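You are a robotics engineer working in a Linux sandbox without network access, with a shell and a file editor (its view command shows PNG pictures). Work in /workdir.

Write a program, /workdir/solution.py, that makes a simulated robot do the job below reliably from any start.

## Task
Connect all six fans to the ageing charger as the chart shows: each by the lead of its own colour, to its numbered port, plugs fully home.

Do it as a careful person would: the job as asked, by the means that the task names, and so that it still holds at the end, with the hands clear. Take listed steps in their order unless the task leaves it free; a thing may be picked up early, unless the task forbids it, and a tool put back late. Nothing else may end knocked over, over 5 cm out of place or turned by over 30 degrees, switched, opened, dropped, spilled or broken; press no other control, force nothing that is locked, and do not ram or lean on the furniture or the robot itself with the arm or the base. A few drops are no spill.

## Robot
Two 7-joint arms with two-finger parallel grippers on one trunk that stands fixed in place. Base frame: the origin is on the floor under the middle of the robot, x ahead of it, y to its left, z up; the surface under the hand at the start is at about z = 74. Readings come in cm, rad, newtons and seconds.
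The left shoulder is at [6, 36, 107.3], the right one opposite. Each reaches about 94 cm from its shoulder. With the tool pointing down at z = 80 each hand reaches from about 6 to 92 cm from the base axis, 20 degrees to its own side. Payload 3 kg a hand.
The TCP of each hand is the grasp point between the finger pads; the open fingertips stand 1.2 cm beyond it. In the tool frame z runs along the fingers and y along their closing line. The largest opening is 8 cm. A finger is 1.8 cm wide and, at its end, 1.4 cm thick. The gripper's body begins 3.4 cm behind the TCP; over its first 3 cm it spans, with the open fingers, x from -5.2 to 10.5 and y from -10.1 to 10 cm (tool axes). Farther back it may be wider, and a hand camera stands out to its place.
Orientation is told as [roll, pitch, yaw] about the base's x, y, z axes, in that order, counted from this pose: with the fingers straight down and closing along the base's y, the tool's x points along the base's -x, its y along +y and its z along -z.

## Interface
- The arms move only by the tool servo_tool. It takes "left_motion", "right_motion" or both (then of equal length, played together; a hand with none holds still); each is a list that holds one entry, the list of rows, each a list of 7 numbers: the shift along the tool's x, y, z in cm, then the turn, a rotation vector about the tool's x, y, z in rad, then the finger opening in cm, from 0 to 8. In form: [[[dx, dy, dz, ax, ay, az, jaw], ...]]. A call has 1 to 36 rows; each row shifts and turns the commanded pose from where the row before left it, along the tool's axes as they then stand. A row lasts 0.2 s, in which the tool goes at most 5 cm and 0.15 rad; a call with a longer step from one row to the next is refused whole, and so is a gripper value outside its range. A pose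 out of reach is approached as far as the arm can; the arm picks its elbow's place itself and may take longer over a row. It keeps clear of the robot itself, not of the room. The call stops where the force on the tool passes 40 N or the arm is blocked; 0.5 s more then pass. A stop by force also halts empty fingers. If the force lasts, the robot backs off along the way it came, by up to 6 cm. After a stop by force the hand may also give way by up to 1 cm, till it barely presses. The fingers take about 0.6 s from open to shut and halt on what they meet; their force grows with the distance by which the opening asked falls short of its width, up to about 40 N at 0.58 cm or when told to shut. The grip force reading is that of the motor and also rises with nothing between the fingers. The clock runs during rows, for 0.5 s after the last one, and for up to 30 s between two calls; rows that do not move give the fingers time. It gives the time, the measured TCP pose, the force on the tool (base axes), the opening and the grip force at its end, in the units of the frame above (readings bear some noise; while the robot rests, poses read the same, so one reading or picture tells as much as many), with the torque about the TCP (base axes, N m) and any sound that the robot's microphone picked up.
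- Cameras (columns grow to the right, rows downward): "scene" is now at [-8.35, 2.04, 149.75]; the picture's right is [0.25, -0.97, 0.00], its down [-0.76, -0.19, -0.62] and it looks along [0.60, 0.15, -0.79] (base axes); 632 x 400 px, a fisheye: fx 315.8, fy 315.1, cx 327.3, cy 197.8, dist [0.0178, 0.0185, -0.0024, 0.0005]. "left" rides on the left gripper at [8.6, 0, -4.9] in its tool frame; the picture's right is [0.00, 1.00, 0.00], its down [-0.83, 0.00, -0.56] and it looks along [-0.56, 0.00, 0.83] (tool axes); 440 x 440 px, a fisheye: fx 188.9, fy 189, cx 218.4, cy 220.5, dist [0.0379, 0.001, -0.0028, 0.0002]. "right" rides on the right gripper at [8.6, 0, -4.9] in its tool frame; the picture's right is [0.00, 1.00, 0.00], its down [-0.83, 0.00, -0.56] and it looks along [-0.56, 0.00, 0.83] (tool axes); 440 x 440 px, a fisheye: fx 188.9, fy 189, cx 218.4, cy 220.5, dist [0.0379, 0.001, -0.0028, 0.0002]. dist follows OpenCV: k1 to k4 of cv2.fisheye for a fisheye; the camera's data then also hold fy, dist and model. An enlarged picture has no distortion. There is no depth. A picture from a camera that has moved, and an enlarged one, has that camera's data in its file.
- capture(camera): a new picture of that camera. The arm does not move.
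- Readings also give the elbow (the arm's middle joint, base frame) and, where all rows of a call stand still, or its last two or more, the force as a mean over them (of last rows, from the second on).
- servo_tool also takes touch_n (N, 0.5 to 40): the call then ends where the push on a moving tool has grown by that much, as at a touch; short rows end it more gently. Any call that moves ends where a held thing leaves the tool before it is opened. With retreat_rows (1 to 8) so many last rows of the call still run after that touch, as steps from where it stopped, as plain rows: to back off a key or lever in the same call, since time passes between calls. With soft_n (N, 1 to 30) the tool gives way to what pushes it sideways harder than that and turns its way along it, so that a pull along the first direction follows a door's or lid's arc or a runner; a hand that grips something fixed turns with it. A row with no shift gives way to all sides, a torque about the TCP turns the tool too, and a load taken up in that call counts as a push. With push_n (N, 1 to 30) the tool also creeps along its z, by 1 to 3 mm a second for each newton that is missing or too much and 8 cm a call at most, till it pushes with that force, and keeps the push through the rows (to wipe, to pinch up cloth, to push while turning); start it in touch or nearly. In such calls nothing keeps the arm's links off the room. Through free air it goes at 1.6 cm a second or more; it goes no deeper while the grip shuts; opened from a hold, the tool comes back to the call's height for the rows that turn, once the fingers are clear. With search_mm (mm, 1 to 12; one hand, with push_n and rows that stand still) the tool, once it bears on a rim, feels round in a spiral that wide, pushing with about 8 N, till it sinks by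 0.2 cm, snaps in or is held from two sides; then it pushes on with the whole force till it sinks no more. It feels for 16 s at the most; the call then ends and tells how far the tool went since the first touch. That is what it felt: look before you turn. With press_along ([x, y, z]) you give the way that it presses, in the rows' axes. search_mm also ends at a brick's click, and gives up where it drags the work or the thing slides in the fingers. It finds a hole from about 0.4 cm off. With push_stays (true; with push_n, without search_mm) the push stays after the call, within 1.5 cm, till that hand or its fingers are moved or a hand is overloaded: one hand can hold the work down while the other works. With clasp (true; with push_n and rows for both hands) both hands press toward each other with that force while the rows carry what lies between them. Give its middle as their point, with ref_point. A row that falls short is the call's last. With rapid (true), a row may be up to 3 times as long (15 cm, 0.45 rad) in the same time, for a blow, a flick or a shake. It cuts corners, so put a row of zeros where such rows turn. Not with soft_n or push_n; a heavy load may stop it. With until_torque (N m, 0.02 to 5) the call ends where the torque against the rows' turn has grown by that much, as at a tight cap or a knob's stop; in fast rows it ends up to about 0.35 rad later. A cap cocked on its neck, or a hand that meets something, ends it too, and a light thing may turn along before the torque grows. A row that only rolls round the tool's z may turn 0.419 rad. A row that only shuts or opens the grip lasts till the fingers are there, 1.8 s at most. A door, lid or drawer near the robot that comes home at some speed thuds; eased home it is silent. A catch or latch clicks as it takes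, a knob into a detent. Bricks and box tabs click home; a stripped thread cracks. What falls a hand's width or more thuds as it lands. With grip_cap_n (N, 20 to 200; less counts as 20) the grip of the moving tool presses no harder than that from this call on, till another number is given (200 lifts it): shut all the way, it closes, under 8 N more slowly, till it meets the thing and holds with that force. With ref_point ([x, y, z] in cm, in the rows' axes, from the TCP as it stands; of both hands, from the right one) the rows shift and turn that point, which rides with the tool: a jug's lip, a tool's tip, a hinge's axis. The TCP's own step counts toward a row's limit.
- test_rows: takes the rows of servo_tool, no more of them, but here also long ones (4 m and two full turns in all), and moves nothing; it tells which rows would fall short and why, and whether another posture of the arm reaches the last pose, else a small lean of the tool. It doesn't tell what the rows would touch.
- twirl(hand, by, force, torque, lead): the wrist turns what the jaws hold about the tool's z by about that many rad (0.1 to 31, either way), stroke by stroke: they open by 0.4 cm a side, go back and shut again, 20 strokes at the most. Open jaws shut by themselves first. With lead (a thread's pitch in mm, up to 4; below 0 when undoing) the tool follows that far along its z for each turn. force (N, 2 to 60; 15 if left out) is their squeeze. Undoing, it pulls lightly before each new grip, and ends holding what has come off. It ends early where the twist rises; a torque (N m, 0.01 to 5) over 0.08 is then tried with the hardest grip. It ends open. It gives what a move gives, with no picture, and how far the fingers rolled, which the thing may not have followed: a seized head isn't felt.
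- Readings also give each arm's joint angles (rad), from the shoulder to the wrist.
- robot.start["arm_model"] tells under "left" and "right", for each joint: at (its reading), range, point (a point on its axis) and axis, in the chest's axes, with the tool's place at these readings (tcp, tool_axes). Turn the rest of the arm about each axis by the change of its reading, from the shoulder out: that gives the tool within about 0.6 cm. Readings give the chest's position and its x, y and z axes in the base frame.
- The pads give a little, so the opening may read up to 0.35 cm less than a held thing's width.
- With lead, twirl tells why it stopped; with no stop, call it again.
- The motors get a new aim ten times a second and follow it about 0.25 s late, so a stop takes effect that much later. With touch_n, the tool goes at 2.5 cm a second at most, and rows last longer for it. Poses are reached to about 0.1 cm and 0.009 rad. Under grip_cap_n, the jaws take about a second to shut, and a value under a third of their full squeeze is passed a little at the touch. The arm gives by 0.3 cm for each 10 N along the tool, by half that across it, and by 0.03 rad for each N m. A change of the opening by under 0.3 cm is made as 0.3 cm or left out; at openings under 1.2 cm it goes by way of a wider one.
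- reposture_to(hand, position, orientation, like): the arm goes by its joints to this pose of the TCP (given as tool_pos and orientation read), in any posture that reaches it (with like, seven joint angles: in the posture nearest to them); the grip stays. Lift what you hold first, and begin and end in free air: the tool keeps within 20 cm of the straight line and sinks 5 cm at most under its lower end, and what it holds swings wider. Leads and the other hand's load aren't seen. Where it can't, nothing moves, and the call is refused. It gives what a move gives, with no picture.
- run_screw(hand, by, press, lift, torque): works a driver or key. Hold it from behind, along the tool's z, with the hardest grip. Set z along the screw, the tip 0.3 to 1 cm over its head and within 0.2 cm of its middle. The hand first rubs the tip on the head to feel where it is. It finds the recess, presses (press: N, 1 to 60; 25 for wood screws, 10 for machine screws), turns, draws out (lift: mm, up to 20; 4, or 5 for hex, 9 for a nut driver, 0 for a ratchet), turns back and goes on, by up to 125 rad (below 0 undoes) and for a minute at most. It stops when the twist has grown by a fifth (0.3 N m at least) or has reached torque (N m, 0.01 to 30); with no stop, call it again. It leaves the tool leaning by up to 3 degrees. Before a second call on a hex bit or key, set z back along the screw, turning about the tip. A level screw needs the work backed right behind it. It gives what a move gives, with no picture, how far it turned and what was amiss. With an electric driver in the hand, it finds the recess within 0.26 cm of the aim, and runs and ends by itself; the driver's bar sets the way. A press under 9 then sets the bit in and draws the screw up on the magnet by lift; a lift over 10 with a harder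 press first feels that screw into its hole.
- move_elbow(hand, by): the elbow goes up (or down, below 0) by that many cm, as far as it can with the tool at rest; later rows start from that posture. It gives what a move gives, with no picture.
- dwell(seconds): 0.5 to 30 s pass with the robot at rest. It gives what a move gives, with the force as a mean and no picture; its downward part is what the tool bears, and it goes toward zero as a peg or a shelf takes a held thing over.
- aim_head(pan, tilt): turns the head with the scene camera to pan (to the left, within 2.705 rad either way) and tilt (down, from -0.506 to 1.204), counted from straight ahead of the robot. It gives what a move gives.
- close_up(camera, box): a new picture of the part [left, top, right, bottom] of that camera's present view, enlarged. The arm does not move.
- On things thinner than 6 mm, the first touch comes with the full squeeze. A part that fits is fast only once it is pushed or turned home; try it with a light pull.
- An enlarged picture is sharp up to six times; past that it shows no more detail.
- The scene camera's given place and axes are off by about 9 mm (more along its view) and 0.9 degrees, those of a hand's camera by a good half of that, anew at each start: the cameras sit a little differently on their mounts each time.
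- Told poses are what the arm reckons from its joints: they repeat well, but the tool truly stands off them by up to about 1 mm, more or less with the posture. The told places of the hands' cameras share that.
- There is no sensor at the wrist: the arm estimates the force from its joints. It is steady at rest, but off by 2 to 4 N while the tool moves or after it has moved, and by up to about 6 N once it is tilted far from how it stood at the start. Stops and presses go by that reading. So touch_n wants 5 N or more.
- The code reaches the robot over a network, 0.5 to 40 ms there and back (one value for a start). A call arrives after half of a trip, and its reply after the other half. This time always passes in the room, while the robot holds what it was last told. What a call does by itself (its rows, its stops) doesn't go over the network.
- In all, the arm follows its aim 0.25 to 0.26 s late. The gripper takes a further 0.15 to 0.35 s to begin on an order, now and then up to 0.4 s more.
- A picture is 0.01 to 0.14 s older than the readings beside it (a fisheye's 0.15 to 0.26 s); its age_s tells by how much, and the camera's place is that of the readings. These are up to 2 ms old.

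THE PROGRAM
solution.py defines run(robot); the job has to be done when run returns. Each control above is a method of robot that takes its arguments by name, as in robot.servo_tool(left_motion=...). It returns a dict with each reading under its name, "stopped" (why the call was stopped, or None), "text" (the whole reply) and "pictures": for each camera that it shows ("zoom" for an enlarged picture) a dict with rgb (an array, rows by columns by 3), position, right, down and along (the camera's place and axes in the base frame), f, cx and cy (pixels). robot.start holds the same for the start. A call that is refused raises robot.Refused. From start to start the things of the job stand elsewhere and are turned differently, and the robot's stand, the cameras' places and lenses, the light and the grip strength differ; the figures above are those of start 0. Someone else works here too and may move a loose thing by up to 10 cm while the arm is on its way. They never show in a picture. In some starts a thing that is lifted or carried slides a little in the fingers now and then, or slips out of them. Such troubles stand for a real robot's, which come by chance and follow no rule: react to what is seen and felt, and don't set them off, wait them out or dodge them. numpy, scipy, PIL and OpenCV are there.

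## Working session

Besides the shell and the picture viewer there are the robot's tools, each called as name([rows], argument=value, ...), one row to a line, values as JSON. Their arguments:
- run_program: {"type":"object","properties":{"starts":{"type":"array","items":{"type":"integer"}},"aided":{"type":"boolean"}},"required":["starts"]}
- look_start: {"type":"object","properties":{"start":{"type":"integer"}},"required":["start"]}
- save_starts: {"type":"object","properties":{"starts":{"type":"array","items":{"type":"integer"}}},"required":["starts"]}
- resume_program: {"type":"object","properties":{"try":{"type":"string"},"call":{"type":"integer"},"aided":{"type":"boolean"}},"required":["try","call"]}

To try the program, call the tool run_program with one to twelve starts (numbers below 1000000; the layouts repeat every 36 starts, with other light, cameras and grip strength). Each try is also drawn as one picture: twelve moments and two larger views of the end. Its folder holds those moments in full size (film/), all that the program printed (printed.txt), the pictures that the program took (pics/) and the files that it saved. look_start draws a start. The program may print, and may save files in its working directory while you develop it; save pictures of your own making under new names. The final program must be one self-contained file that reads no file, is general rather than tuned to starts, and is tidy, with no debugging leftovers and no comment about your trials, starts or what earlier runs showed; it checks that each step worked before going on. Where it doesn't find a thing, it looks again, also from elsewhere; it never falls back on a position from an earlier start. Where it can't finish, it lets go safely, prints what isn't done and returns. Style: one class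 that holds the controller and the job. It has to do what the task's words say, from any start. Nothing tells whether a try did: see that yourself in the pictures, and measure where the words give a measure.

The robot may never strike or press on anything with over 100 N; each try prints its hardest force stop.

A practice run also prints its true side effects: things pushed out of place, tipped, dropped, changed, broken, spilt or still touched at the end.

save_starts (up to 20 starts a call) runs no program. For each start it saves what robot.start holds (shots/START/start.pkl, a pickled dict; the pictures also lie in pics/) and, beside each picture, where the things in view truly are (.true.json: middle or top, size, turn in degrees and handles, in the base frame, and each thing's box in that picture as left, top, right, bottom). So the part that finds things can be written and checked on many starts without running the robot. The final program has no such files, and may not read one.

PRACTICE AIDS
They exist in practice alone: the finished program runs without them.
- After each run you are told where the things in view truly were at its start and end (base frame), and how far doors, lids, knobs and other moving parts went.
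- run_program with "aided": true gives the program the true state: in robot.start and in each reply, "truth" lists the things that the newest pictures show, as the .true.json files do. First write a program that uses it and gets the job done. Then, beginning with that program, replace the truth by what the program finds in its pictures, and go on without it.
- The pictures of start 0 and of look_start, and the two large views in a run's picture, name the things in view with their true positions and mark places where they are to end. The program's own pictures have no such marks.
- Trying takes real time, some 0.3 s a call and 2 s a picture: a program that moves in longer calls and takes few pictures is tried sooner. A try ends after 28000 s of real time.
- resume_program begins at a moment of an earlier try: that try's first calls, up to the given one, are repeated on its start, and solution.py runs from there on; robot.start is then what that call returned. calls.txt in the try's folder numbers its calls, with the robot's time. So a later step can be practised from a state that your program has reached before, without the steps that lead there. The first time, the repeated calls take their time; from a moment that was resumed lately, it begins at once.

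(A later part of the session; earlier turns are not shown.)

```bash
cd /workdir && cat src/20_survey.py src/30_find.py
```

```text
    # ---------------------------------------------------------------- the bench

    def find_racks(self, view):
        """The bench's rough pose, from the two wooden racks either side of the charger."""
        xs, ys, cell = np.arange(25, 115, 0.5), np.arange(-70, 70, 0.5), 0.5
        rgb = self.seen_at(view, grid(xs, ys, [TABLE_Z + 3.0])[:, :, 0]) + 4
        red, green, blue = np.moveaxis(rgb, -1, 0)
        wood = ((blue < 0.52 * red) & (green < 0.8 * red) & (green > 0.5 * red)).astype(np.float32)
        offsets = grid(np.arange(-25, 25.1, cell), np.arange(-45, 45.1, cell), [0.0])[:, :, 0]
        best = (0.15, None)
        for yaw in np.radians(np.arange(-24, 25, 2)):
            ahead, aside, _ = np.moveaxis(np.abs(placed(pose(x=-4.5) @ pose(yaw=-yaw), offsets)), -1, 0)
            racks = (ahead < 7.5) & (aside > 10.5) & (aside < 32.5)
            around = (ahead < 12) & (aside < 37) & ~racks
            template = (racks / racks.sum() - around / around.sum()).astype(np.float32)
            score = cv2.filter2D(wood, -1, template, borderType=cv2.BORDER_CONSTANT)
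            i, j = np.unravel_index(score.argmax(), score.shape)
            if score[i, j] > best[0]:
                best = (score[i, j], pose(xs[i], ys[j], TABLE_Z, yaw=yaw))
        return best[1]

    @staticmethod
    def dark_marks(bright, size, share):
        """Label picture and boxes (left, top, width, height, area) of the marks darker than their ground."""
        ground = cv2.morphologyEx(cv2.GaussianBlur(bright, (0, 0), 1), cv2.MORPH_CLOSE, np.ones((size, size)))
        _, labels, boxes, _ = cv2.connectedComponentsWithStats((bright < share * ground).astype(np.uint8))
        return labels, boxes

    @staticmethod
    def match_colours(samples):
        """Names six samples of colour after the leads, each name once."""
        def tints(colours):
            logs = np.log(np.array(colours, float) + 0.05)
            logs -= logs.mean(0)
            logs -= logs.mean(1, keepdims=True)
            return logs / np.linalg.norm(logs)

        gaps = np.linalg.norm(tints(samples)[:, None] - tints(list(LEAD_COLOURS.values())), axis=2)
        return [COLOURS[index] for index in linear_sum_assignment(gaps ** 2)[1]]

    def read_chart(self, view):
        """The port number for each colour: each ruled line of the chart joins a swatch to a digit."""
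        cell = 0.06
        points = placed(self.bench @ pose(x=CHART_X), grid([0.0], np.arange(26, -26, -cell), np.arange(36, 4, -cell))[0])
        rgb = np.ascontiguousarray(self.seen_at(view, points).transpose(1, 0, 2))
        labels, boxes = self.dark_marks(rgb.mean(2), 31, 0.7)
        lines = sorted((box for box in boxes if 7 < box[2] * cell < 14 and box[3] * cell < 0.9), key=lambda box: box[1])
        swatches, glyphs = [], []
        for left, top, width, height, _ in lines:
            row, column = top + height // 2, int(left - 1.31 * width)
            digits = [(index, box) for index, box in enumerate(boxes) if 0.1 < (box[0] - left - width) / width < 0.5
                      and abs(box[1] + box[3] / 2 - row) * cell < 0.9 and 1.5 < box[3] * cell < 3.5]
            if len(digits) == 1 and column > 10:
                index, (x, y, w, h, _) = digits[0]
                glyphs.append(cv2.resize((labels[y:y + h, x:x + w] == index).astype(np.float32), (5, 8), interpolation=cv2.INTER_AREA).ravel())
                swatches.append(np.median(rgb[row - 8:row + 8, column - 10:column + 10], (0, 1)))
        if len(glyphs) != len(COLOURS):
            return None
        patterns = [[int(level) for level in digit.replace(" ", "")] for digit in DIGITS]
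        likeness = np.corrcoef(glyphs, patterns)[:6, 6:]
        rows, numbers = linear_sum_assignment(-likeness)
        if likeness[rows, numbers].min() < 0.5:
            return None
        return dict(zip(self.match_colours(swatches), (int(number) + 1 for number in numbers)))

    def find_bench(self):
        """Finds the racks and reads the chart with the head's camera."""
        for pan, tilt in HEAD_VIEWS:
            self.call("aim_head", pan=pan, tilt=tilt)
            view = self.capture("scene")
            self.bench = self.find_racks(view)
            if self.bench is not None:
                self.chart = self.read_chart(self.close_up("scene", self.box(self.bench, [CHART_X], [-24, 24], [6, 34]), view))
                if self.chart:
                    return True
        return False

    def viewpoint(self, hand, point, distance, bearing, elevation, slant=0.6):
        """A pose of the hand whose camera looks at a point, slant radians ahead of the fingers' way."""
        ray = pose(*point, yaw=angles(self.bench)[2] + bearing) @ pose(pitch=elevation)
        eye = ray @ pose(x=-distance, pitch=slant - np.pi / 2)
        return self.within_reach(hand, eye @ pose(*-(self.mount[hand] @ self.mount_error[hand])[:3, 3]))

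    def brightness_at(self, view, points):
        return self.seen_at(view, points, view["rgb"].max(2).astype(np.float32), np.nan)

    def find_port_row(self, view):
        """Where six solid dark slots stand in an even row on the charger's face, from left to right."""
        cell = 0.04
        points = placed(self.bench, grid([0.0], np.arange(16, -16, -cell), np.arange(-2, 10, cell))[0])
        _, boxes = self.dark_marks(np.nan_to_num(self.brightness_at(view, points)), 35, 0.5)
        slots = np.array([(top + height / 2, left + width / 2) for left, top, width, height, area in boxes
                          if 0.9 < height * cell < 1.9 and 0.35 < width * cell < 0.95 and area > 0.7 * width * height])
        best = (0.3, [])
        for first, last in itertools.permutations(slots, 2):
            if 11 < (last[0] - first[0]) * cell < 20:
                gaps = np.linalg.norm(np.linspace(first, last, 6)[:, None] - slots, axis=2) * cell
                if gaps.min(1).max() < best[0]:
                    best = (gaps.min(1).max(), points[tuple(slots[gaps.argmin(1)].astype(int).T)])
        return best[1]

    def find_port(self, view, middle, kind, reach):
        """Looks on the bench's face for a port's dark mouth, within reach (sideways, upward) of a point."""
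        cell, rim = 0.01, 8
        frame = pose(*middle, yaw=angles(self.bench)[2])
        half = np.round(np.array(PORT_SIZE[kind]) / 2 / cell).astype(int)
        span = np.round(np.array(reach) / cell).astype(int)
        ys, zs = (np.arange(-count, count + 1) * cell for count in half + span + rim)
        bright = self.brightness_at(view, placed(frame, grid([0.0], ys, zs)[0]))
        if not np.isfinite(bright).all():
            return None
        beyond = (np.abs(grid(*(np.arange(-count, count + 1) for count in half + rim))) - half).max(-1)
        ring, lining = beyond > 0, (beyond <= 0) & (beyond > -rim)
        template = (ring / ring.sum() - lining / lining.sum()).astype(np.float32)
        score = cv2.matchTemplate(np.log(cv2.GaussianBlur(bright, (0, 0), 1.5) + 20), template, cv2.TM_CCORR)
        shift = np.array(np.unravel_index(score.argmax(), score.shape)) - span
        if score.max() < 0.15 or (np.abs(shift) >= span).any():
            return None
        return placed(frame, [0, *(shift * cell)])

    def adjust(self, hand, sightings):
        """Fits the bench's pose and the camera's seat on the hand to (view, ports, pixels) sightings."""
        def unpack(values):
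            return self.bench @ pose(*values[:3], yaw=values[3]), pose(*values[4:10]), values[10:].reshape(-1, 3)

        def misses(values):
            bench, error, drifts = unpack(values)
            seen = [(self.project(dict(view, pose=view["told"] @ error), placed(bench, ports) + drift) - pixels).ravel() / 0.25
                    for (view, ports, pixels), drift in zip(sightings, drifts)]
            return np.concatenate([values[4:7] / 0.6, values[7:10] / 0.01, [(bench[2, 3] - TABLE_Z) / 0.03], drifts.ravel() / 0.05, *seen])

        fit = least_squares(misses, np.zeros(10 + 3 * len(sightings)), loss="soft_l1", f_scale=2, x_scale="jac")
        self.bench, self.mount_error[hand], _ = unpack(fit.x)
        return np.median(np.abs(fit.fun))

    def sight_ports(self, hand, ports, kind, sightings, *stand):
        """Looks at some ports from one place and, if it sees them, refines the fit; returns the view."""
        ports = np.array(ports)
        self.move(hand, self.viewpoint(hand, placed(self.bench, ports.mean(0)), *stand), jaw=8, settle=STILL)
        margin = 2.0 if sightings else 4.5
        view = self.close_up(hand, placed(self.bench, ports[:, None] + grid([0], [-margin, margin], [-margin, margin]).reshape(-1, 3)))
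        guesses = self.find_port_row(view) if kind == "wide" else placed(self.bench, ports)
        found = [self.find_port(view, guess, kind, (0.5, 0.3)) for guess in guesses]
        seen = [index for index, point in enumerate(found) if point is not None]
        if len(seen) < 0.6 * len(ports):
            return None
        sightings.append((view, ports[seen], self.project(view, [found[index] for index in seen])))
        miss = self.adjust(hand, sightings)
        self.note("calibrate", hand, len(seen), miss, self.bench[:3, 3], angles(self.bench)[2], self.mount_error[hand][:3, 3], angles(self.mount_error[hand]))
        return view if miss < 3 else None

    def calibrate(self, hand):
        """Places the bench and the hand's camera by the ports; returns the colours of the fans on that side."""
        side, sightings = SIDE[hand], []
        self.use(hand)
        for distance, bearing, elevation in CHARGER_VIEWS:
            if len(sightings) < 4:
                self.sight_ports(hand, CHARGER_PORTS, "wide", sightings, distance, bearing * side, elevation)
        if len(sightings) < 3:
            return None
        ports = [port for port in FAN_PORTS if port[1] * side > 0]
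        for distance, bearing, elevation in RACK_VIEWS:
            view = self.sight_ports(hand, ports, "narrow", sightings, distance, bearing * side, elevation)
            if view is not None:
                self.benches[hand] = self.bench
                self.read_table(view)
                tops = [self.box(self.bench @ pose(*port), [0.8, 1.3, 1.8, 2.3], [-0.6, 0, 0.6], [2.1]) for port in ports]
                return list(np.median(self.seen_at(view, np.array(tops)), 1) * self.balance[hand])
        return None

    def survey(self):
        """Finds the port that each plug belongs in."""
        for hand in HANDS:
            self.park(hand)
        if not self.find_bench():
            return False
        fans = []
        for hand in HANDS:
            fans += self.calibrate(hand) or []
        if len(fans) < len(FAN_PORTS):
            return False
        for colour, port in zip(self.match_colours(fans), FAN_PORTS):
            self.ports[colour, "narrow"] = pose(*port)
            self.ports[colour, "wide"] = pose(*CHARGER_PORTS[self.chart[colour] - 1])
        self.note("fans", self.match_colours(fans), np.round(fans), self.chart)
        return True

    # ---------------------------------------------------------------- loose plugs

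    def tints(self, view):
        """Each pixel's brightness, and its colour as a departure from the table's grey."""
        rgb = cv2.GaussianBlur(view["rgb"].astype(np.float32), (0, 0), 0.7) * self.balance[view["camera"]]
        bright = rgb.mean(2)
        return bright, (rgb - bright[..., None]) / (bright[..., None] + 6)

    @staticmethod
    def hue_match(tint, lit, colour):
        way = np.array(LEAD_COLOURS[colour]) / np.mean(LEAD_COLOURS[colour]) - 1
        along = tint @ way / np.linalg.norm(way)
        across = np.sqrt(np.maximum((tint ** 2).sum(-1) - along ** 2, 0))
        share = along * lit / np.linalg.norm(way) / np.mean(LEAD_COLOURS[colour])
        return (np.clip((along - 1.5 * across - 0.06) / 0.1, 0, 1) * np.clip((share - 0.2) / 0.4, 0, 1)).astype(np.float32)

    def read_table(self, view):
        """Adds to a view of the table the masks of each lead's colour and of all that is not bare table."""
        rows, columns = view["rgb"].shape[:2]
        spots = self.on_plane(view, grid(np.arange(4, rows, 8), np.arange(4, columns, 8))[..., ::-1], self.bench[:3, 3], self.bench[:3, 2])
        ahead = placed(inverse(self.bench), spots)[..., 0]
        bare = (ahead > -33) & (ahead < -0.5)
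        coarse = cv2.blur(view["rgb"].astype(np.float32), (4, 4))[4::8, 4::8]
        grey = np.median(coarse[bare] if bare.any() else coarse.reshape(-1, 3), 0) + 1
        self.balance[view["camera"]] = grey.mean() / grey
        bright, tint = self.tints(view)
        table = ndimage.percentile_filter(np.where(bare, coarse.mean(2), grey.mean()), 40, size=25)
        lit = bright / (cv2.resize(table, (columns, rows)) + 1)
        strength = np.linalg.norm(tint, axis=2)
        view["masks"] = {colour: self.hue_match(tint, lit, colour) for colour in COLOURS if colour != "white"}
        view["masks"]["white"] = np.clip((lit - 1.25) / 0.35, 0, 1) * np.clip((0.24 - strength) / 0.08, 0, 1)
        view["clutter"] = np.maximum(np.clip((lit - 1.25) / 0.35, 0, 1), np.clip((strength - 0.12) / 0.1, 0, 1))
        return view

    def cover(self, view, plug, kind, margin, metal=False):
        """The pixels that a plug's body, or its metal, takes up."""
        length, width, height = np.array(PLUG_SIZE[kind]) / 2 + margin
        span = [length - 2 * margin, length + METAL[kind]] if metal else [-length, length]
        corners = self.project(view, self.box(plug, span, [-width, width], [-height, height]))
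        hull = cv2.convexHull(np.clip(corners, -3000, 3000).round().astype(np.int32))
        return cv2.fillConvexPoly(np.zeros(view["rgb"].shape[:2], np.uint8), hull, 1) > 0

    def labels(self, view, plug, key):
        """What each pixel shows: a lead (by its colour's index), the bare table, or the plug at that pose itself."""
        masks = np.array([view["masks"][colour] for colour in COLOURS])
        label = np.where(masks.max(0) > 0.5, masks.argmax(0), BARE)
        label[self.cover(view, plug, key[1], 0.1) & np.isin(label, [BARE, COLOURS.index(key[0])])] = ITSELF
        label[self.cover(view, plug, key[1], 0.1, metal=True) & (label == COLOURS.index("white"))] = ITSELF
        return label

    def loose_mask(self, view, colour):
        """The mask of a lead without its seated plugs; undecided where another lead may hide it."""
        mask = np.maximum(view["masks"][colour], 0.45 * np.max([view["masks"][other] for other in COLOURS], 0))
        for kind in ENDS:
            if (colour, kind) in self.seated:
                mask[self.cover(view, self.home((colour, kind)), kind, 0.4)] = 0
        return mask

    def top_view(self, views, layer, frame, xs, ys):
        """The mean of a mask of several views, laid out on a plane; below zero where none sees it."""
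        points = placed(frame, grid(xs, ys, [0.0])[:, :, 0])
        layers = np.array([self.seen_at(view, points, layer(view), np.nan) for view in views])
        count = np.isfinite(layers).sum(0)
        return np.where(count > 0, np.nansum(layers, 0) / np.maximum(count, 1), -1).astype(np.float32)

    @staticmethod
    def stencil(kind, yaw, cell):
        length, width, _ = PLUG_SIZE[kind]
        span = np.arange(-int(3.2 / cell), int(3.2 / cell) + 1) * cell
        x, y, _ = np.moveaxis(placed(pose(yaw=-yaw), grid(span, span, [0.0])[:, :, 0]), -1, 0)
        beyond = np.maximum(np.abs(x) - length / 2, np.abs(y) - width / 2)
        body = np.clip(0.5 - beyond / cell, 0, 1)
        tail = (x < -length / 2) & (x > -length / 2 - 1.6) & (np.abs(y) < 0.25)
        nose = (x > length / 2 + METAL[kind] + 0.2) & (x < 3.1) & (np.abs(y) < 0.3)
        margin = (1 - body) * (beyond < 0.45) * (np.abs(y) > np.where(x < 0, 0.4, width / 2))
        parts = (0.8, body), (0.2, tail), (-0.8, margin), (-0.2, nose)
        return sum(weight * part / part.sum() for weight, part in parts).astype(np.float32)

    def spot_plugs(self, views, colour, kinds, xs, ys, height=0.5):
        """The likeliest poses of these ends of a lead, within a patch of the bench's table."""
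        cell, frame = xs[1] - xs[0], self.bench @ pose(z=height)
        mask = np.maximum(self.top_view(views, lambda view: self.loose_mask(view, colour), frame, xs, ys), 0)
        mask[xs > -0.4] = 0
        yaws = np.radians(np.arange(-180, 180, 8))
        scores = np.array([[cv2.filter2D(mask, -1, self.stencil(kind, yaw, cell), borderType=cv2.BORDER_CONSTANT)
                            for yaw in yaws] for kind in kinds])
        best, blobs = scores.max(1), []
        while len(blobs) < len(kinds) and best.max() > 0.5:
            i, j = np.unravel_index(best.max(0).argmax(), mask.shape)
            near = np.hypot(*np.moveaxis(grid(xs - xs[i], ys - ys[j]), -1, 0))
            peaks = [np.unravel_index(np.where(near < 0.6, layer, -1).argmax(), mask.shape) for layer in best]
            blobs.append([(best[index, i, j], frame @ pose(xs[i], ys[j], yaw=yaws[scores[index, :, i, j].argmax()]))
                          for index, (i, j) in enumerate(peaks)])
            best[:, near < 1.8] = -1
        if not blobs:
            return {}
        pairs = zip(*linear_sum_assignment([[-score for score, _ in blob] for blob in blobs]))
        return {(colour, kinds[index]): blobs[blob][index][1] for blob, index in pairs}

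    def loose_ends(self, colour):
        return [kind for kind in ENDS if (colour, kind) not in self.seated]

    def hover(self, hand, point):
        """Brings the hand's camera over a point, with the fingers well above the bench."""
        eye = placed(inverse(self.bench), point)
        target = self.bench @ pose(min(eye[0], -5), *eye[1:], pitch=-0.1) @ pose(*-self.mount[hand][:3, 3])
        self.move(hand, self.raised(hand, SAFE_HEIGHT), self.within_reach(hand, target), settle=STILL)

    def look_over(self, hand):
        """Views of the table on the hand's side, from high up."""
        self.use(hand)
        self.hover(hand, placed(self.bench, [-17, 17 * SIDE[hand], 30]))
        return [self.read_table(self.close_up(hand, self.box(self.bench, [-31, -15, 0], np.add(middle, [-15, 0, 15]) * SIDE[hand], [0])))
                for middle in (3, 30)]

    def map_leads(self, views):
        for colour in COLOURS:
            if self.loose_ends(colour):
                self.plugs.update(self.spot_plugs(views, colour, self.loose_ends(colour), np.arange(-32, 0, 0.15), np.arange(-48, 48, 0.15)))

    def look_at(self, hand, plug, offset, half, scale=1.0):
        """A close view of the table round a plug, from an offset along and across it."""
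        spot = levelled(plug, 0)
        self.hover(hand, placed(spot, np.multiply([*offset, 15], scale)))
        span = [-half * scale, half * scale]
        return self.read_table(self.close_up(hand, self.box(pose(*placed(spot, [-1.5, 0, 0.5])), span, span, [0])))

    def spot_near(self, view, key, half):
        middle = placed(inverse(self.bench), self.plugs[key][:3, 3])
        span = np.arange(-half, half, 0.1 if half < 8 else 0.15)
        found = self.spot_plugs([view], key[0], self.loose_ends(key[0]), middle[0] + span, middle[1] + span)
        self.plugs.update(found)
        return key in found

    def inspect(self, hand, key):
        """Looks at a plug from three places, from farther off if it was missed before; returns the views, or None."""
        expected, scale = self.plugs[key], (1.0, 1.45, 1.2, 1.7)[self.missed[key] % 4]
        if not self.spot_near(self.look_at(hand, expected, (-2, 0), 7, scale), key, 7.5):
            if not self.spot_near(self.look_at(hand, expected, (-3.5, 0), 12, 1.3), key, 16):
                del self.plugs[key]
            return None
        if np.linalg.norm((self.plugs[key] - expected)[:2, 3]) > 2.5:
            return None
        views = [self.look_at(hand, self.plugs[key], offset, 5.3 * scale ** 0.5, scale) for offset in ((-2, 0), (-8, 7.5), (-8, -7.5))]
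        self.plugs[key], share = self.fit_lying(views, self.plugs[key], key)
        self.note("inspect", key, hand, share, placed(inverse(self.bench), self.plugs[key][:3, 3]), angles(self.plugs[key]))
        if share < 0.45:
            self.missed[key] += 1
            del self.plugs[key]
            return None
        self.missed[key] = 0
        return views
```

```bash
cd /workdir && cat src/40_fit.py src/50_grasp.py
```

```text
    # ---------------------------------------------------------------- a plug's exact pose

    @staticmethod
    def shells(kind):
        """Points on the plug's rounded body, on its sleeve, and round the cable that leaves it."""
        half = np.array(PLUG_SIZE[kind]) / 2
        ways = grid(*[np.linspace(0, 1, 4)] * 3).reshape(-1, 3)
        ways = ways[ways.max(1) == 1]
        corner = half - ROUNDING + ROUNDING * ways / np.linalg.norm(ways, axis=1, keepdims=True)
        body = np.concatenate([corner * signs for signs in itertools.product((1, -1), repeat=3)])
        ring = np.array([[0, np.cos(turn), np.sin(turn)] for turn in np.linspace(0, 2 * np.pi, 24, endpoint=False)])
        sleeve, cable = (np.concatenate([ring * radius - [half[0] + back, 0, 0] for back, radius in ends])
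                         for ends in (((0, 0.3), (0.8, 0.24)), ((0.75, 0.27), (3, 0.7))))
        return body, sleeve, cable

    def outline(self, view, plug, kind):
        """Points of the plug, in its own axes, that lie on its outline in a view, and the outline's normals."""
        shells = self.shells(kind)
        pixels = [self.project(view, placed(plug, shell)).astype(np.float32) for shell in shells]
        hulls = [cv2.convexHull(spots, returnPoints=False)[:, 0] for spots in pixels]
        points, normals = [], []
        for part, count in ((0, 80), (1, 24)):
            ring = np.append(hulls[part], hulls[part][0])
            edges = np.diff(pixels[part][ring], axis=0)
            run = np.append(0, np.cumsum(np.linalg.norm(edges, axis=1)))
            for at in np.linspace(0, run[-1], count, endpoint=False):
                point = [np.interp(at, run, axis) for axis in shells[part][ring].T]
                spot = tuple(float(np.interp(at, run, axis)) for axis in pixels[part][ring].T)
                if all(cv2.pointPolygonTest(pixels[other][hulls[other]], spot, True) < -3 for other in range(3) if other != part):
                    edge = edges[np.searchsorted(run, at, "right") - 1]
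                    points.append(point)
                    normals.append(np.array([edge[1], -edge[0]]) / np.linalg.norm(edge))
        return np.array(points), np.array(normals)

    def likeness(self, view, plug, key):
        """How much each pixel looks like the plug that is near this pose; None if nothing there has its colour."""
        colour, kind = key
        bright, tint = self.tints(view)
        pixels = self.project(view, self.box(plug, *(np.linspace(-0.45, 0.45, 7) * size for size in PLUG_SIZE[kind])))[None]
        brights, tints = self.sample(bright, pixels)[0], self.sample(tint, pixels)[0]
        if colour == "white":
            own = (np.linalg.norm(tints, axis=1) < 0.22) & (brights > 0.75 * np.percentile(brights, 85))
        else:
            own = self.hue_match(tints, 3.0, colour) > 0.5
        if own.mean() < 0.15:
            return None
        level, usual = np.median(brights[own]), np.median(tints[own], 0)
        if colour == "white":
            return np.exp(-((tint - usual) ** 2).sum(2) / 0.2 ** 2) * np.clip((bright / level - 0.42) / 0.45, 0, 1)
        strength = np.linalg.norm(usual)
        along = tint @ usual / strength
        across = np.maximum((tint ** 2).sum(2) - along ** 2, 0)
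        return (np.exp(-across / (0.1 + 0.08 * strength) ** 2) * np.clip((along / strength - 0.3) / 0.5, 0, 1)
                * np.clip(bright / level / 0.3, 0, 1)).astype(np.float32)

    def edges(self, view, like, plug, kind, reach, hidden):
        """Pairs points of the plug's outline with the edges that the view shows within reach of them."""
        points, normals = self.outline(view, plug, kind)
        shown = ~hidden(placed(plug, points)) if hidden else np.ones(len(points), bool)
        points, normals = points[shown], normals[shown]
        pixels = self.project(view, placed(plug, points))
        scale = view["f"] / placed(inverse(view["pose"]), plug[:3, 3])[2]
        steps = np.arange(-reach * scale - 3, reach * scale + 3, 0.25)
        lines = pixels[:, None] + normals[:, None] * steps[:, None]
        slope = np.linalg.norm(ndimage.gaussian_filter1d(self.sample(view["rgb"].astype(np.float32), lines), 4, axis=1, order=1), axis=2)
        inside = self.sample(like, lines)
        fall = np.nan_to_num(np.clip(inside[:, :-24] - inside[:, 24:], 0, 1))
        score = slope[:, 12:-12] * np.minimum(fall, 0.5) * np.exp(-(steps[12:-12] / scale / reach) ** 2)
        rows, best = np.arange(len(points)), score.argmax(1)
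        clear = fall[rows, best] > 0.15
        return points[clear], normals[clear] / scale, lines[rows, best + 12][clear], len(points)

    def fit_plug(self, views, likes, plug, kind, trust, hidden=None, reaches=(0.4, 0.3, 0.2, 0.12, 0.08)):
        """Fits the plug's outline to the views; returns its pose and the share of the outline that is borne out."""
        values, share = np.zeros(6), 0.0
        for reach in reaches:
            found = [self.edges(view, like, plug @ pose(*values), kind, reach, hidden) for view, like in zip(views, likes)]

            def gaps(values):
                moved = plug @ pose(*values)
                return np.concatenate([((self.project(view, placed(moved, points)) - pixels) * normals).sum(1)
                                       for view, (points, normals, pixels, _) in zip(views, found)])

            def misses(values):
                scaled = gaps(values) / (reach / 4)
                return np.append(np.sign(scaled) * np.sqrt(np.log1p(scaled ** 2)), values / trust)

            values = least_squares(misses, values, x_scale="jac", ftol=1e-4).x
            share = (np.abs(gaps(values)) < 0.04).sum() / max(1, sum(count for *_, count in found))
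        return plug @ pose(*values), share

    def fit_lying(self, views, rough, key):
        """The pose of a loose plug from several views, starting from where the first one shows it."""
        core = grid(*(np.linspace(-0.45, 0.45, 5) * size for size in PLUG_SIZE[key[1]])).reshape(-1, 3)
        masks = [np.interp(self.loose_mask(view, key[0]), [0, 0.4, 1], [-1.5, 0.8, 1]).astype(np.float32) for view in views]

        def likeliest(guesses):
            points = np.array([placed(guess, core) for guess in guesses])
            score = sum(self.seen_at(view, points, mask).mean(1) for view, mask in zip(views, masks))
            return guesses[(score - np.abs(np.array(guesses)[:, 2, :2]) @ [0.4, 0.3]).argmax()]

        guess = rough
        for rises in (np.arange(-0.15, 9, 0.25), np.arange(-0.45, 0.46, 0.15)):
            ray = views[0]["pose"][:3, 3] - guess[:3, 3]
            guess = likeliest([pose(*ray / ray[2] * rise) @ guess @ pose(pitch=pitch) for rise in rises for pitch in (0, 0.25, -0.25, 0.5, -0.5)])
            guess = likeliest([pose(*placed(levelled(guess, guess[2, 3] - TABLE_Z), [x, y, 0]), *angles(guess) + [roll, 0, yaw])
                               for x in (0, 0.25, -0.25, 0.5, -0.5, 1, -1) for y in (0, 0.2, -0.2, 0.4, -0.4)
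                               for yaw in (0, 0.15, -0.15, 0.3, -0.3) for roll in (0, 0.7, -0.7)])
        likes = [self.likeness(view, guess, key) for view in views]
        if any(like is None for like in likes):
            return rough, 0.0
        for view, like in zip(views, likes):
            like[~np.isin(self.labels(view, guess, key), [BARE, ITSELF, COLOURS.index(key[0])])] = np.nan
        return self.fit_plug(views, likes, guess, key[1], np.array([1, 1, 1, 0.2, 0.3, 0.3]))

    # ---------------------------------------------------------------- what lies round a plug

    def strands(self, views, plug, key):
        """For each colour, the points round a plug at which the views agree on a cable or another plug."""
        heights = np.arange(-1.5, 6, 0.16)
        points = placed(levelled(plug, 0), grid(np.arange(-8.5, 5, CELL), np.arange(-6, 6, CELL), heights))
        labels = []
        for view in views:
            label = np.pad(self.labels(view, plug, key), 1, constant_values=UNSEEN)
            pixels = np.clip(self.project(view, points).round() + 1, 0, np.array(label.shape[::-1]) - 1).astype(int)
            labels.append(label[pixels[..., 1], pixels[..., 0]])
        labels = np.array(labels)
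        excused = ((labels == UNSEEN) & (heights < 4)) | ((labels != BARE) & (heights < plug[2, 3] - TABLE_Z + 0.2))
        before_face = placed(inverse(self.bench), points)[..., 0] < -0.5
        found = {}
        for index, colour in enumerate(COLOURS):
            votes = labels == index
            taken = before_face & (votes.sum(0) > 1) & (votes | excused | ((labels == ITSELF) & (colour == key[0]))).all(0)
            runs = ndimage.label(taken, np.pad(np.ones((1, 1, 3)), ((1, 1), (1, 1), (0, 0))))[0][taken] - 1
            middles = np.array([np.bincount(runs, axis) / np.bincount(runs) for axis in points[taken].T]).T
            found[colour] = middles[(np.bincount(runs) > 1) & (middles[:, 2] > TABLE_Z - 0.3)]
        return found

    @staticmethod
    def follow_cable(points, plug, kind):
        """Poses along the cable that leaves a plug, and which of the points lie on it."""
        course = [plug @ pose(x=-PLUG_SIZE[kind][0] / 2 - back) for back in (0.1, 0.7)]
        while len(course) < 12:
            near = points[np.linalg.norm((points - placed(course[-1], [-0.7, 0, 0])) * [1, 1, 0.6], axis=1) < 0.5]
            if len(near) < 3:
                break
            x, y, z = course[-2][:3, 3] - near.mean(0)
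            course.append(pose(*near.mean(0), pitch=-np.arctan2(z, np.hypot(x, y)), yaw=np.arctan2(y, x)))
        gaps = np.linalg.norm((points[:, None] - np.array(course)[:, :3, 3]) * [1, 1, 0.6], axis=2)
        return course[3::2], gaps.min(1) < 0.65

    def surroundings(self, views, key):
        """Places to hold a plug's own cable by, and the points of all else that lies or hangs round it."""
        strands = self.strands(views, self.plugs[key], key)
        course, own = self.follow_cable(strands[key[0]], self.plugs[key], key[1])
        strands[key[0]] = strands[key[0]][~own]
        return course, np.concatenate(list(strands.values()))

    # ---------------------------------------------------------------- picking up and laying down

    def neighbours(self, key):
        """The plugs whose ports are so near that they leave no room for a finger."""
        return {other for other, port in self.ports.items() if 0 < abs(self.ports[key][1, 3] - port[1, 3]) < 4}

    def has_neighbour(self, key):
        return bool(self.neighbours(key) & self.seated)

    def holds_for(self, key):
        """Where along the plug the fingers may stand while it goes in, the best place first."""
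        if key[1] == "narrow":
            return -0.8, -0.4, -1.2, -0.1, -1.55
        return (REAR_HOLD,) if self.has_neighbour(key) else (-1.1, -0.7, -1.4, -0.3, REAR_HOLD)

    def home(self, key):
        """The pose of a plug that is fully in its port."""
        return self.bench @ self.ports[key] @ pose(x=RECESS[key[1]] - PLUG_SIZE[key[1]][0] / 2)

    def reaches_port(self, hand, key):
        return self.overreach(hand, self.home(key) @ pose(self.holds_for(key)[0] + 0.5, 0, 1)) < 1

    def body_clears(self, target):
        """Whether the gripper's hub, rail and camera keep off the table, the charger, the fans and the seated plugs."""
        solids = [self.box(self.bench, [0, 1.5], np.arange(-31, 31.1, 0.5), [7.3])]
        solids += [self.box(self.home(key), [-2.2, -1.2, 0], [-0.8, 0.8], [0.4]) for key in self.seated]
        x, y, z = placed(inverse(target), np.concatenate(solids)).T
        hub, rail = (np.hypot(x, y) < 5.6) & (z > 4.05), (np.abs(x) < 2) & (np.abs(y) < 10.4) & (z > 3)
        camera = (x < 0) & (x > -11) & (np.abs(y) < 3.5) & (z > 3)
        return not (hub | rail | camera).any() and self.box(target, [-10.5, 2], [-10, 10], [3.2])[:, 2].min() > TABLE_Z + 1.2

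    def can_stand(self, hand, target):
        return self.overreach(hand, target) < 1 and self.wrist_turns(hand, target) and self.body_clears(target)

    def grips(self, hand, key, course):
        """All ways to take a plug, as (name, cost, pose of the hand, width of what it holds, whether it can go in so)."""
        plug = self.plugs[key]
        _, width, height = PLUG_SIZE[key[1]]
        holds = self.holds_for(key) if self.reaches_port(hand, key) and abs(angles(plug)[0]) < 0.65 else ()
        width, height = np.abs(plug[2, [[2, 1], [1, 2]]]) @ [width, height] / np.hypot(*plug[2, 1:3])
        places = [(along, plug @ pose(x=along), width, height) for along in dict.fromkeys(holds + (-0.5, 0.2, -1.2, 0.9, REAR_HOLD))]
        places += [(-3.0 - index, place, 0.6, 0.5) for index, place in enumerate(course)]
        for (along, place, wide, high), tip, skew, lean in itertools.product(
                places, (LOW_TIP, HIGH_TIP), (0, 0.15, -0.15, 0.3, -0.3, 0.6, -0.6), (1, 0)):
            _, pitch, yaw = angles(place)
            on_cable = along < REAR_HOLD
            if tip == HIGH_TIP and along < -1.5:
                continue
            target = pose(*place[:3, 3], pitch=pitch * lean * (not on_cable), yaw=yaw + skew) @ pose(z=FINGER_TIP + tip - high / 2)
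            lowest = self.box(target, [-FINGER_WIDTH / 2, FINGER_WIDTH / 2], [0], [-FINGER_TIP])[:, 2].min() - TABLE_Z
            target = pose(z=(0.05 if on_cable else tip) - lowest if place[2, 3] < TABLE_Z + 0.5 else max(0, tip - lowest) - 0.2 * on_cable) @ target
            direct = along in holds and abs(skew) < (0.2 if along == REAR_HOLD else 0.4) and abs(pitch * (1 - lean)) < 0.1
            cost = 0.1 * holds.index(along) if direct else 2 + 0.1 * abs(along + 0.5) + on_cable
            if self.can_stand(hand, target):
                across = wide / np.cos(skew) + FINGER_WIDTH * abs(np.tan(skew))
                yield (along, tip), cost + 0.8 * (tip == HIGH_TIP) + 2 * abs(skew) - 0.01 * lean, target, across, direct

    def choose_grip(self, hand, key, course, others):
        """The least crowded way to take a plug: (name, pose of the hand, opening, whether it can go in so)."""
        low = others[others[:, 2] < self.plugs[key][2, 3] + PLUG_SIZE[key[1]][2] / 2 + 0.25]
        thickness, choices = FINGER_THICKNESS + 0.15 * len(self.barred[key]), []
        for name, cost, target, across, direct in self.grips(hand, key, course):
            x, y, z = placed(inverse(target), low).T
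            for play in (0.4, 0.22):
                hit = (np.abs(x) < FINGER_WIDTH / 2 + 0.05) & (np.abs(y) < across / 2 + play + thickness) & (z > -FINGER_TIP - 0.08)
                crowding = min(6 * hit.sum() * CELL ** 2, 3 + hit.sum() * CELL ** 2)
                choices.append((cost + crowding + 0.2 * (play < 0.3) + 3 * (name in self.barred[key]), name, target, across + 2 * play, direct))
        best = min(choices, key=lambda choice: choice[0], default=None)
        self.note("grip", best and (round(best[0], 2), best[1], round(best[3], 2), best[4], angles(inverse(self.plugs[key]) @ best[2])))
        return best and best[1:]

    def way_in(self, over, opening, others):
        """Where the shut fingers can come down to push aside the cables that hang over a plug; None if none does."""
        x, y, z = placed(inverse(over), others).T
        x, y = x[z > -FINGER_TIP - 0.1], y[z > -FINGER_TIP - 0.1]

        def crowding(ahead, aside, gap):
            return ((np.abs(x - ahead) < FINGER_WIDTH / 2 + 0.4) & (np.abs(y - aside) < gap / 2 + FINGER_THICKNESS + 0.25)).sum()

        if crowding(0, 0, opening) < 4:
            return None
        shifts = grid(np.arange(-4, 3.1, 0.5), np.arange(-4, 4.1, 0.5)).reshape(-1, 2)
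        entries = (over @ pose(*shift) for shift in sorted(shifts, key=lambda shift: np.linalg.norm(shift) + 0.5 * crowding(*shift, 0)))
        return next(filter(self.body_clears, entries), over)

    def take(self, hand, key, target, opening, others):
        """Comes down round a plug and shuts the fingers on it; returns whether they hold something."""
        top = self.plugs[key][2, 3] + PLUG_SIZE[key[1]][2] / 2
        over = pose(z=max(0.5, top + FINGER_TIP + 0.2 - target[2, 3])) @ target
        entry = self.way_in(over, opening, others)
        self.note("entry", None if entry is None else (inverse(over) @ entry)[:2, 3])
        first = over if entry is None else entry
        if self.move(hand, lifted(first, SAFE_HEIGHT), first @ pose(z=5.5), jaw=opening if entry is None else 0, settle=1):
            return False
        if self.move(hand, first @ pose(z=1.5), first @ pose(z=0.5), first, step=2, settle=1 + (entry is None)):
            return False
        if entry is not None and (self.move(hand, over, step=0.8, settle=1) or self.ease_open(hand, opening)):
            return False
        lag = pose(*(over - self.hand_pose(hand))[:3, 3])
        self.move(hand, lag @ target, step=0.2, touch_n=7, settle=1, pressing=True)
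        short = (inverse(target) @ self.hand_pose(hand))[2, 3]
        self.note("down", lag[:3, 3], (inverse(target) @ self.hand_pose(hand))[:3, 3])
        return short < 0.45 and self.set_jaw(hand, 0) > 0.12

    def let_go(self, hand):
        self.ease_open(hand, self.state[hand + "_grip_width"] + 0.92)
        self.move(hand, self.raised(hand, SAFE_HEIGHT), step=3)

    def anchor(self, view, key, xs, ys):
        """Follows a loose plug's cable over the bench's table; returns the point that it gets to, and the length up to there."""
        frame, cell, spots = self.bench @ pose(z=0.5), xs[1] - xs[0], grid(xs, ys)
        lead = ndimage.binary_dilation(self.top_view([view], lambda view: view["masks"][key[0]], frame, xs, ys) > 0.15, iterations=2)
        plug = self.on_plane(view, self.project(view, self.plugs[key][:3, 3]), frame[:3, 3], frame[:3, 2])
        away = np.linalg.norm(spots - placed(inverse(frame), plug)[:2], axis=2)
        front = reached = away <= away.min() + 1
        length = 1.0
        for step in range(int(17 / cell)):
            grown = ndimage.binary_dilation(reached, ndimage.generate_binary_structure(2, 1 + step % 2)) & lead & ~reached
            if grown.any():
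                front, reached, length = grown, reached | grown, length + cell
        return spots[front][away[front].argmax()], length

    def free_spot(self, hand, key, target):
        """Where the hand can lay a plug that it takes at this pose: clear of others, with the cable drawn rather than pushed."""
        plug, cell = self.plugs[key], 0.25
        here = placed(inverse(self.bench), plug[:3, 3])
        self.hover(hand, placed(self.bench, [min(here[0] - 10, -20), here[1], 26]))
        view = self.read_table(self.close_up(hand, self.box(self.bench, [-28, -2], here[1] + np.array([-17, 17]), [0])))
        xs, ys = np.arange(-36, -0.5, cell), np.arange(-46, 46, cell)
        anchor, length = self.anchor(view, key, xs, ys)
        tangled = abs(angles(plug)[0]) > 0.4 or here[2] > 2
        others = view["clutter"] * (1 - 0.8 * cv2.dilate(view["masks"][key[0]], np.ones((5, 5))))
        clutter = np.mean([np.abs(self.top_view([view], lambda _: others, self.bench @ pose(z=z), xs, ys)) for z in (0.3, 0.8, 2.2)], 0)
        spots = grid(xs + 1, ys)
        x, y = np.moveaxis(spots, -1, 0)

        def distance(point):
            return np.linalg.norm(spots - point[:2], axis=2)

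        cost = np.interp(x, [-12, -7], [1, 0.5]) * sum(weight * ndimage.uniform_filter(clutter, size, mode="constant", cval=1)
                                                       for size, weight in (((16, 24), 50), ((24, 32), 12)))
        cost += sum(4 * np.exp(-(distance(placed(inverse(self.bench), self.plugs[other][:3, 3])) / 4) ** 2) for other in self.plugs if other != key)
        cost += 0.22 * distance(here) + 0.6 * np.maximum(length + 7 * tangled - distance(anchor), 0) + 0.03 * np.abs(y - self.ports[key][1, 3])
        cost[(x > -7) | (distance(self.ports[key[0], ENDS[key[1] == "wide"]][:, 3]) > 38)] = np.inf
        yaws = np.clip(np.arctan2(y - anchor[1], x - anchor[0]), -np.interp(x, [-12, -7], [1.2, 0.5]), np.interp(x, [-12, -7], [1.2, 0.5]))
        held = inverse(levelled(target, 0)) @ levelled(plug, 0)
        takers = [taker for taker in HANDS if self.reaches_port(taker, key)] or HANDS
        self.note("anchor", anchor, length, tangled)
        self.note("keep", dict(plugs=dict(self.plugs), key=key, target=target, seated=set(self.seated)))
        for index in np.argsort(cost, axis=None)[:6000]:
            spot = self.bench @ pose(x.flat[index], y.flat[index], LAY_HEIGHT, yaw=yaws.flat[index])
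            next_grip = pose(x=0.8) @ spot @ pose(x=-0.8)
            if self.can_stand(hand, spot @ inverse(held)) and any(self.can_stand(taker, next_grip) for taker in takers):
                return spot @ inverse(held)
        return levelled(target, LAY_HEIGHT)

    def lay_down(self, hand, target, height):
        """Carries what the hand holds at that height to a pose on the table, and leaves it there."""
        while not self.body_clears(target):
            target = pose(*-0.5 * self.bench[:3, 0]) @ target
        self.note("lay", placed(inverse(self.bench), target[:3, 3]), angles(target)[2])
        height = max(height, self.aim[hand][2, 3] - TABLE_Z)
        if not self.move(hand, self.raised(hand, height), lifted(target, height), lifted(target, LAY_HEIGHT + 2.5), step=1.5, turn=0.1):
            self.move(hand, target, step=0.3, touch_n=7, settle=1, pressing=True)
        self.let_go(hand)
```

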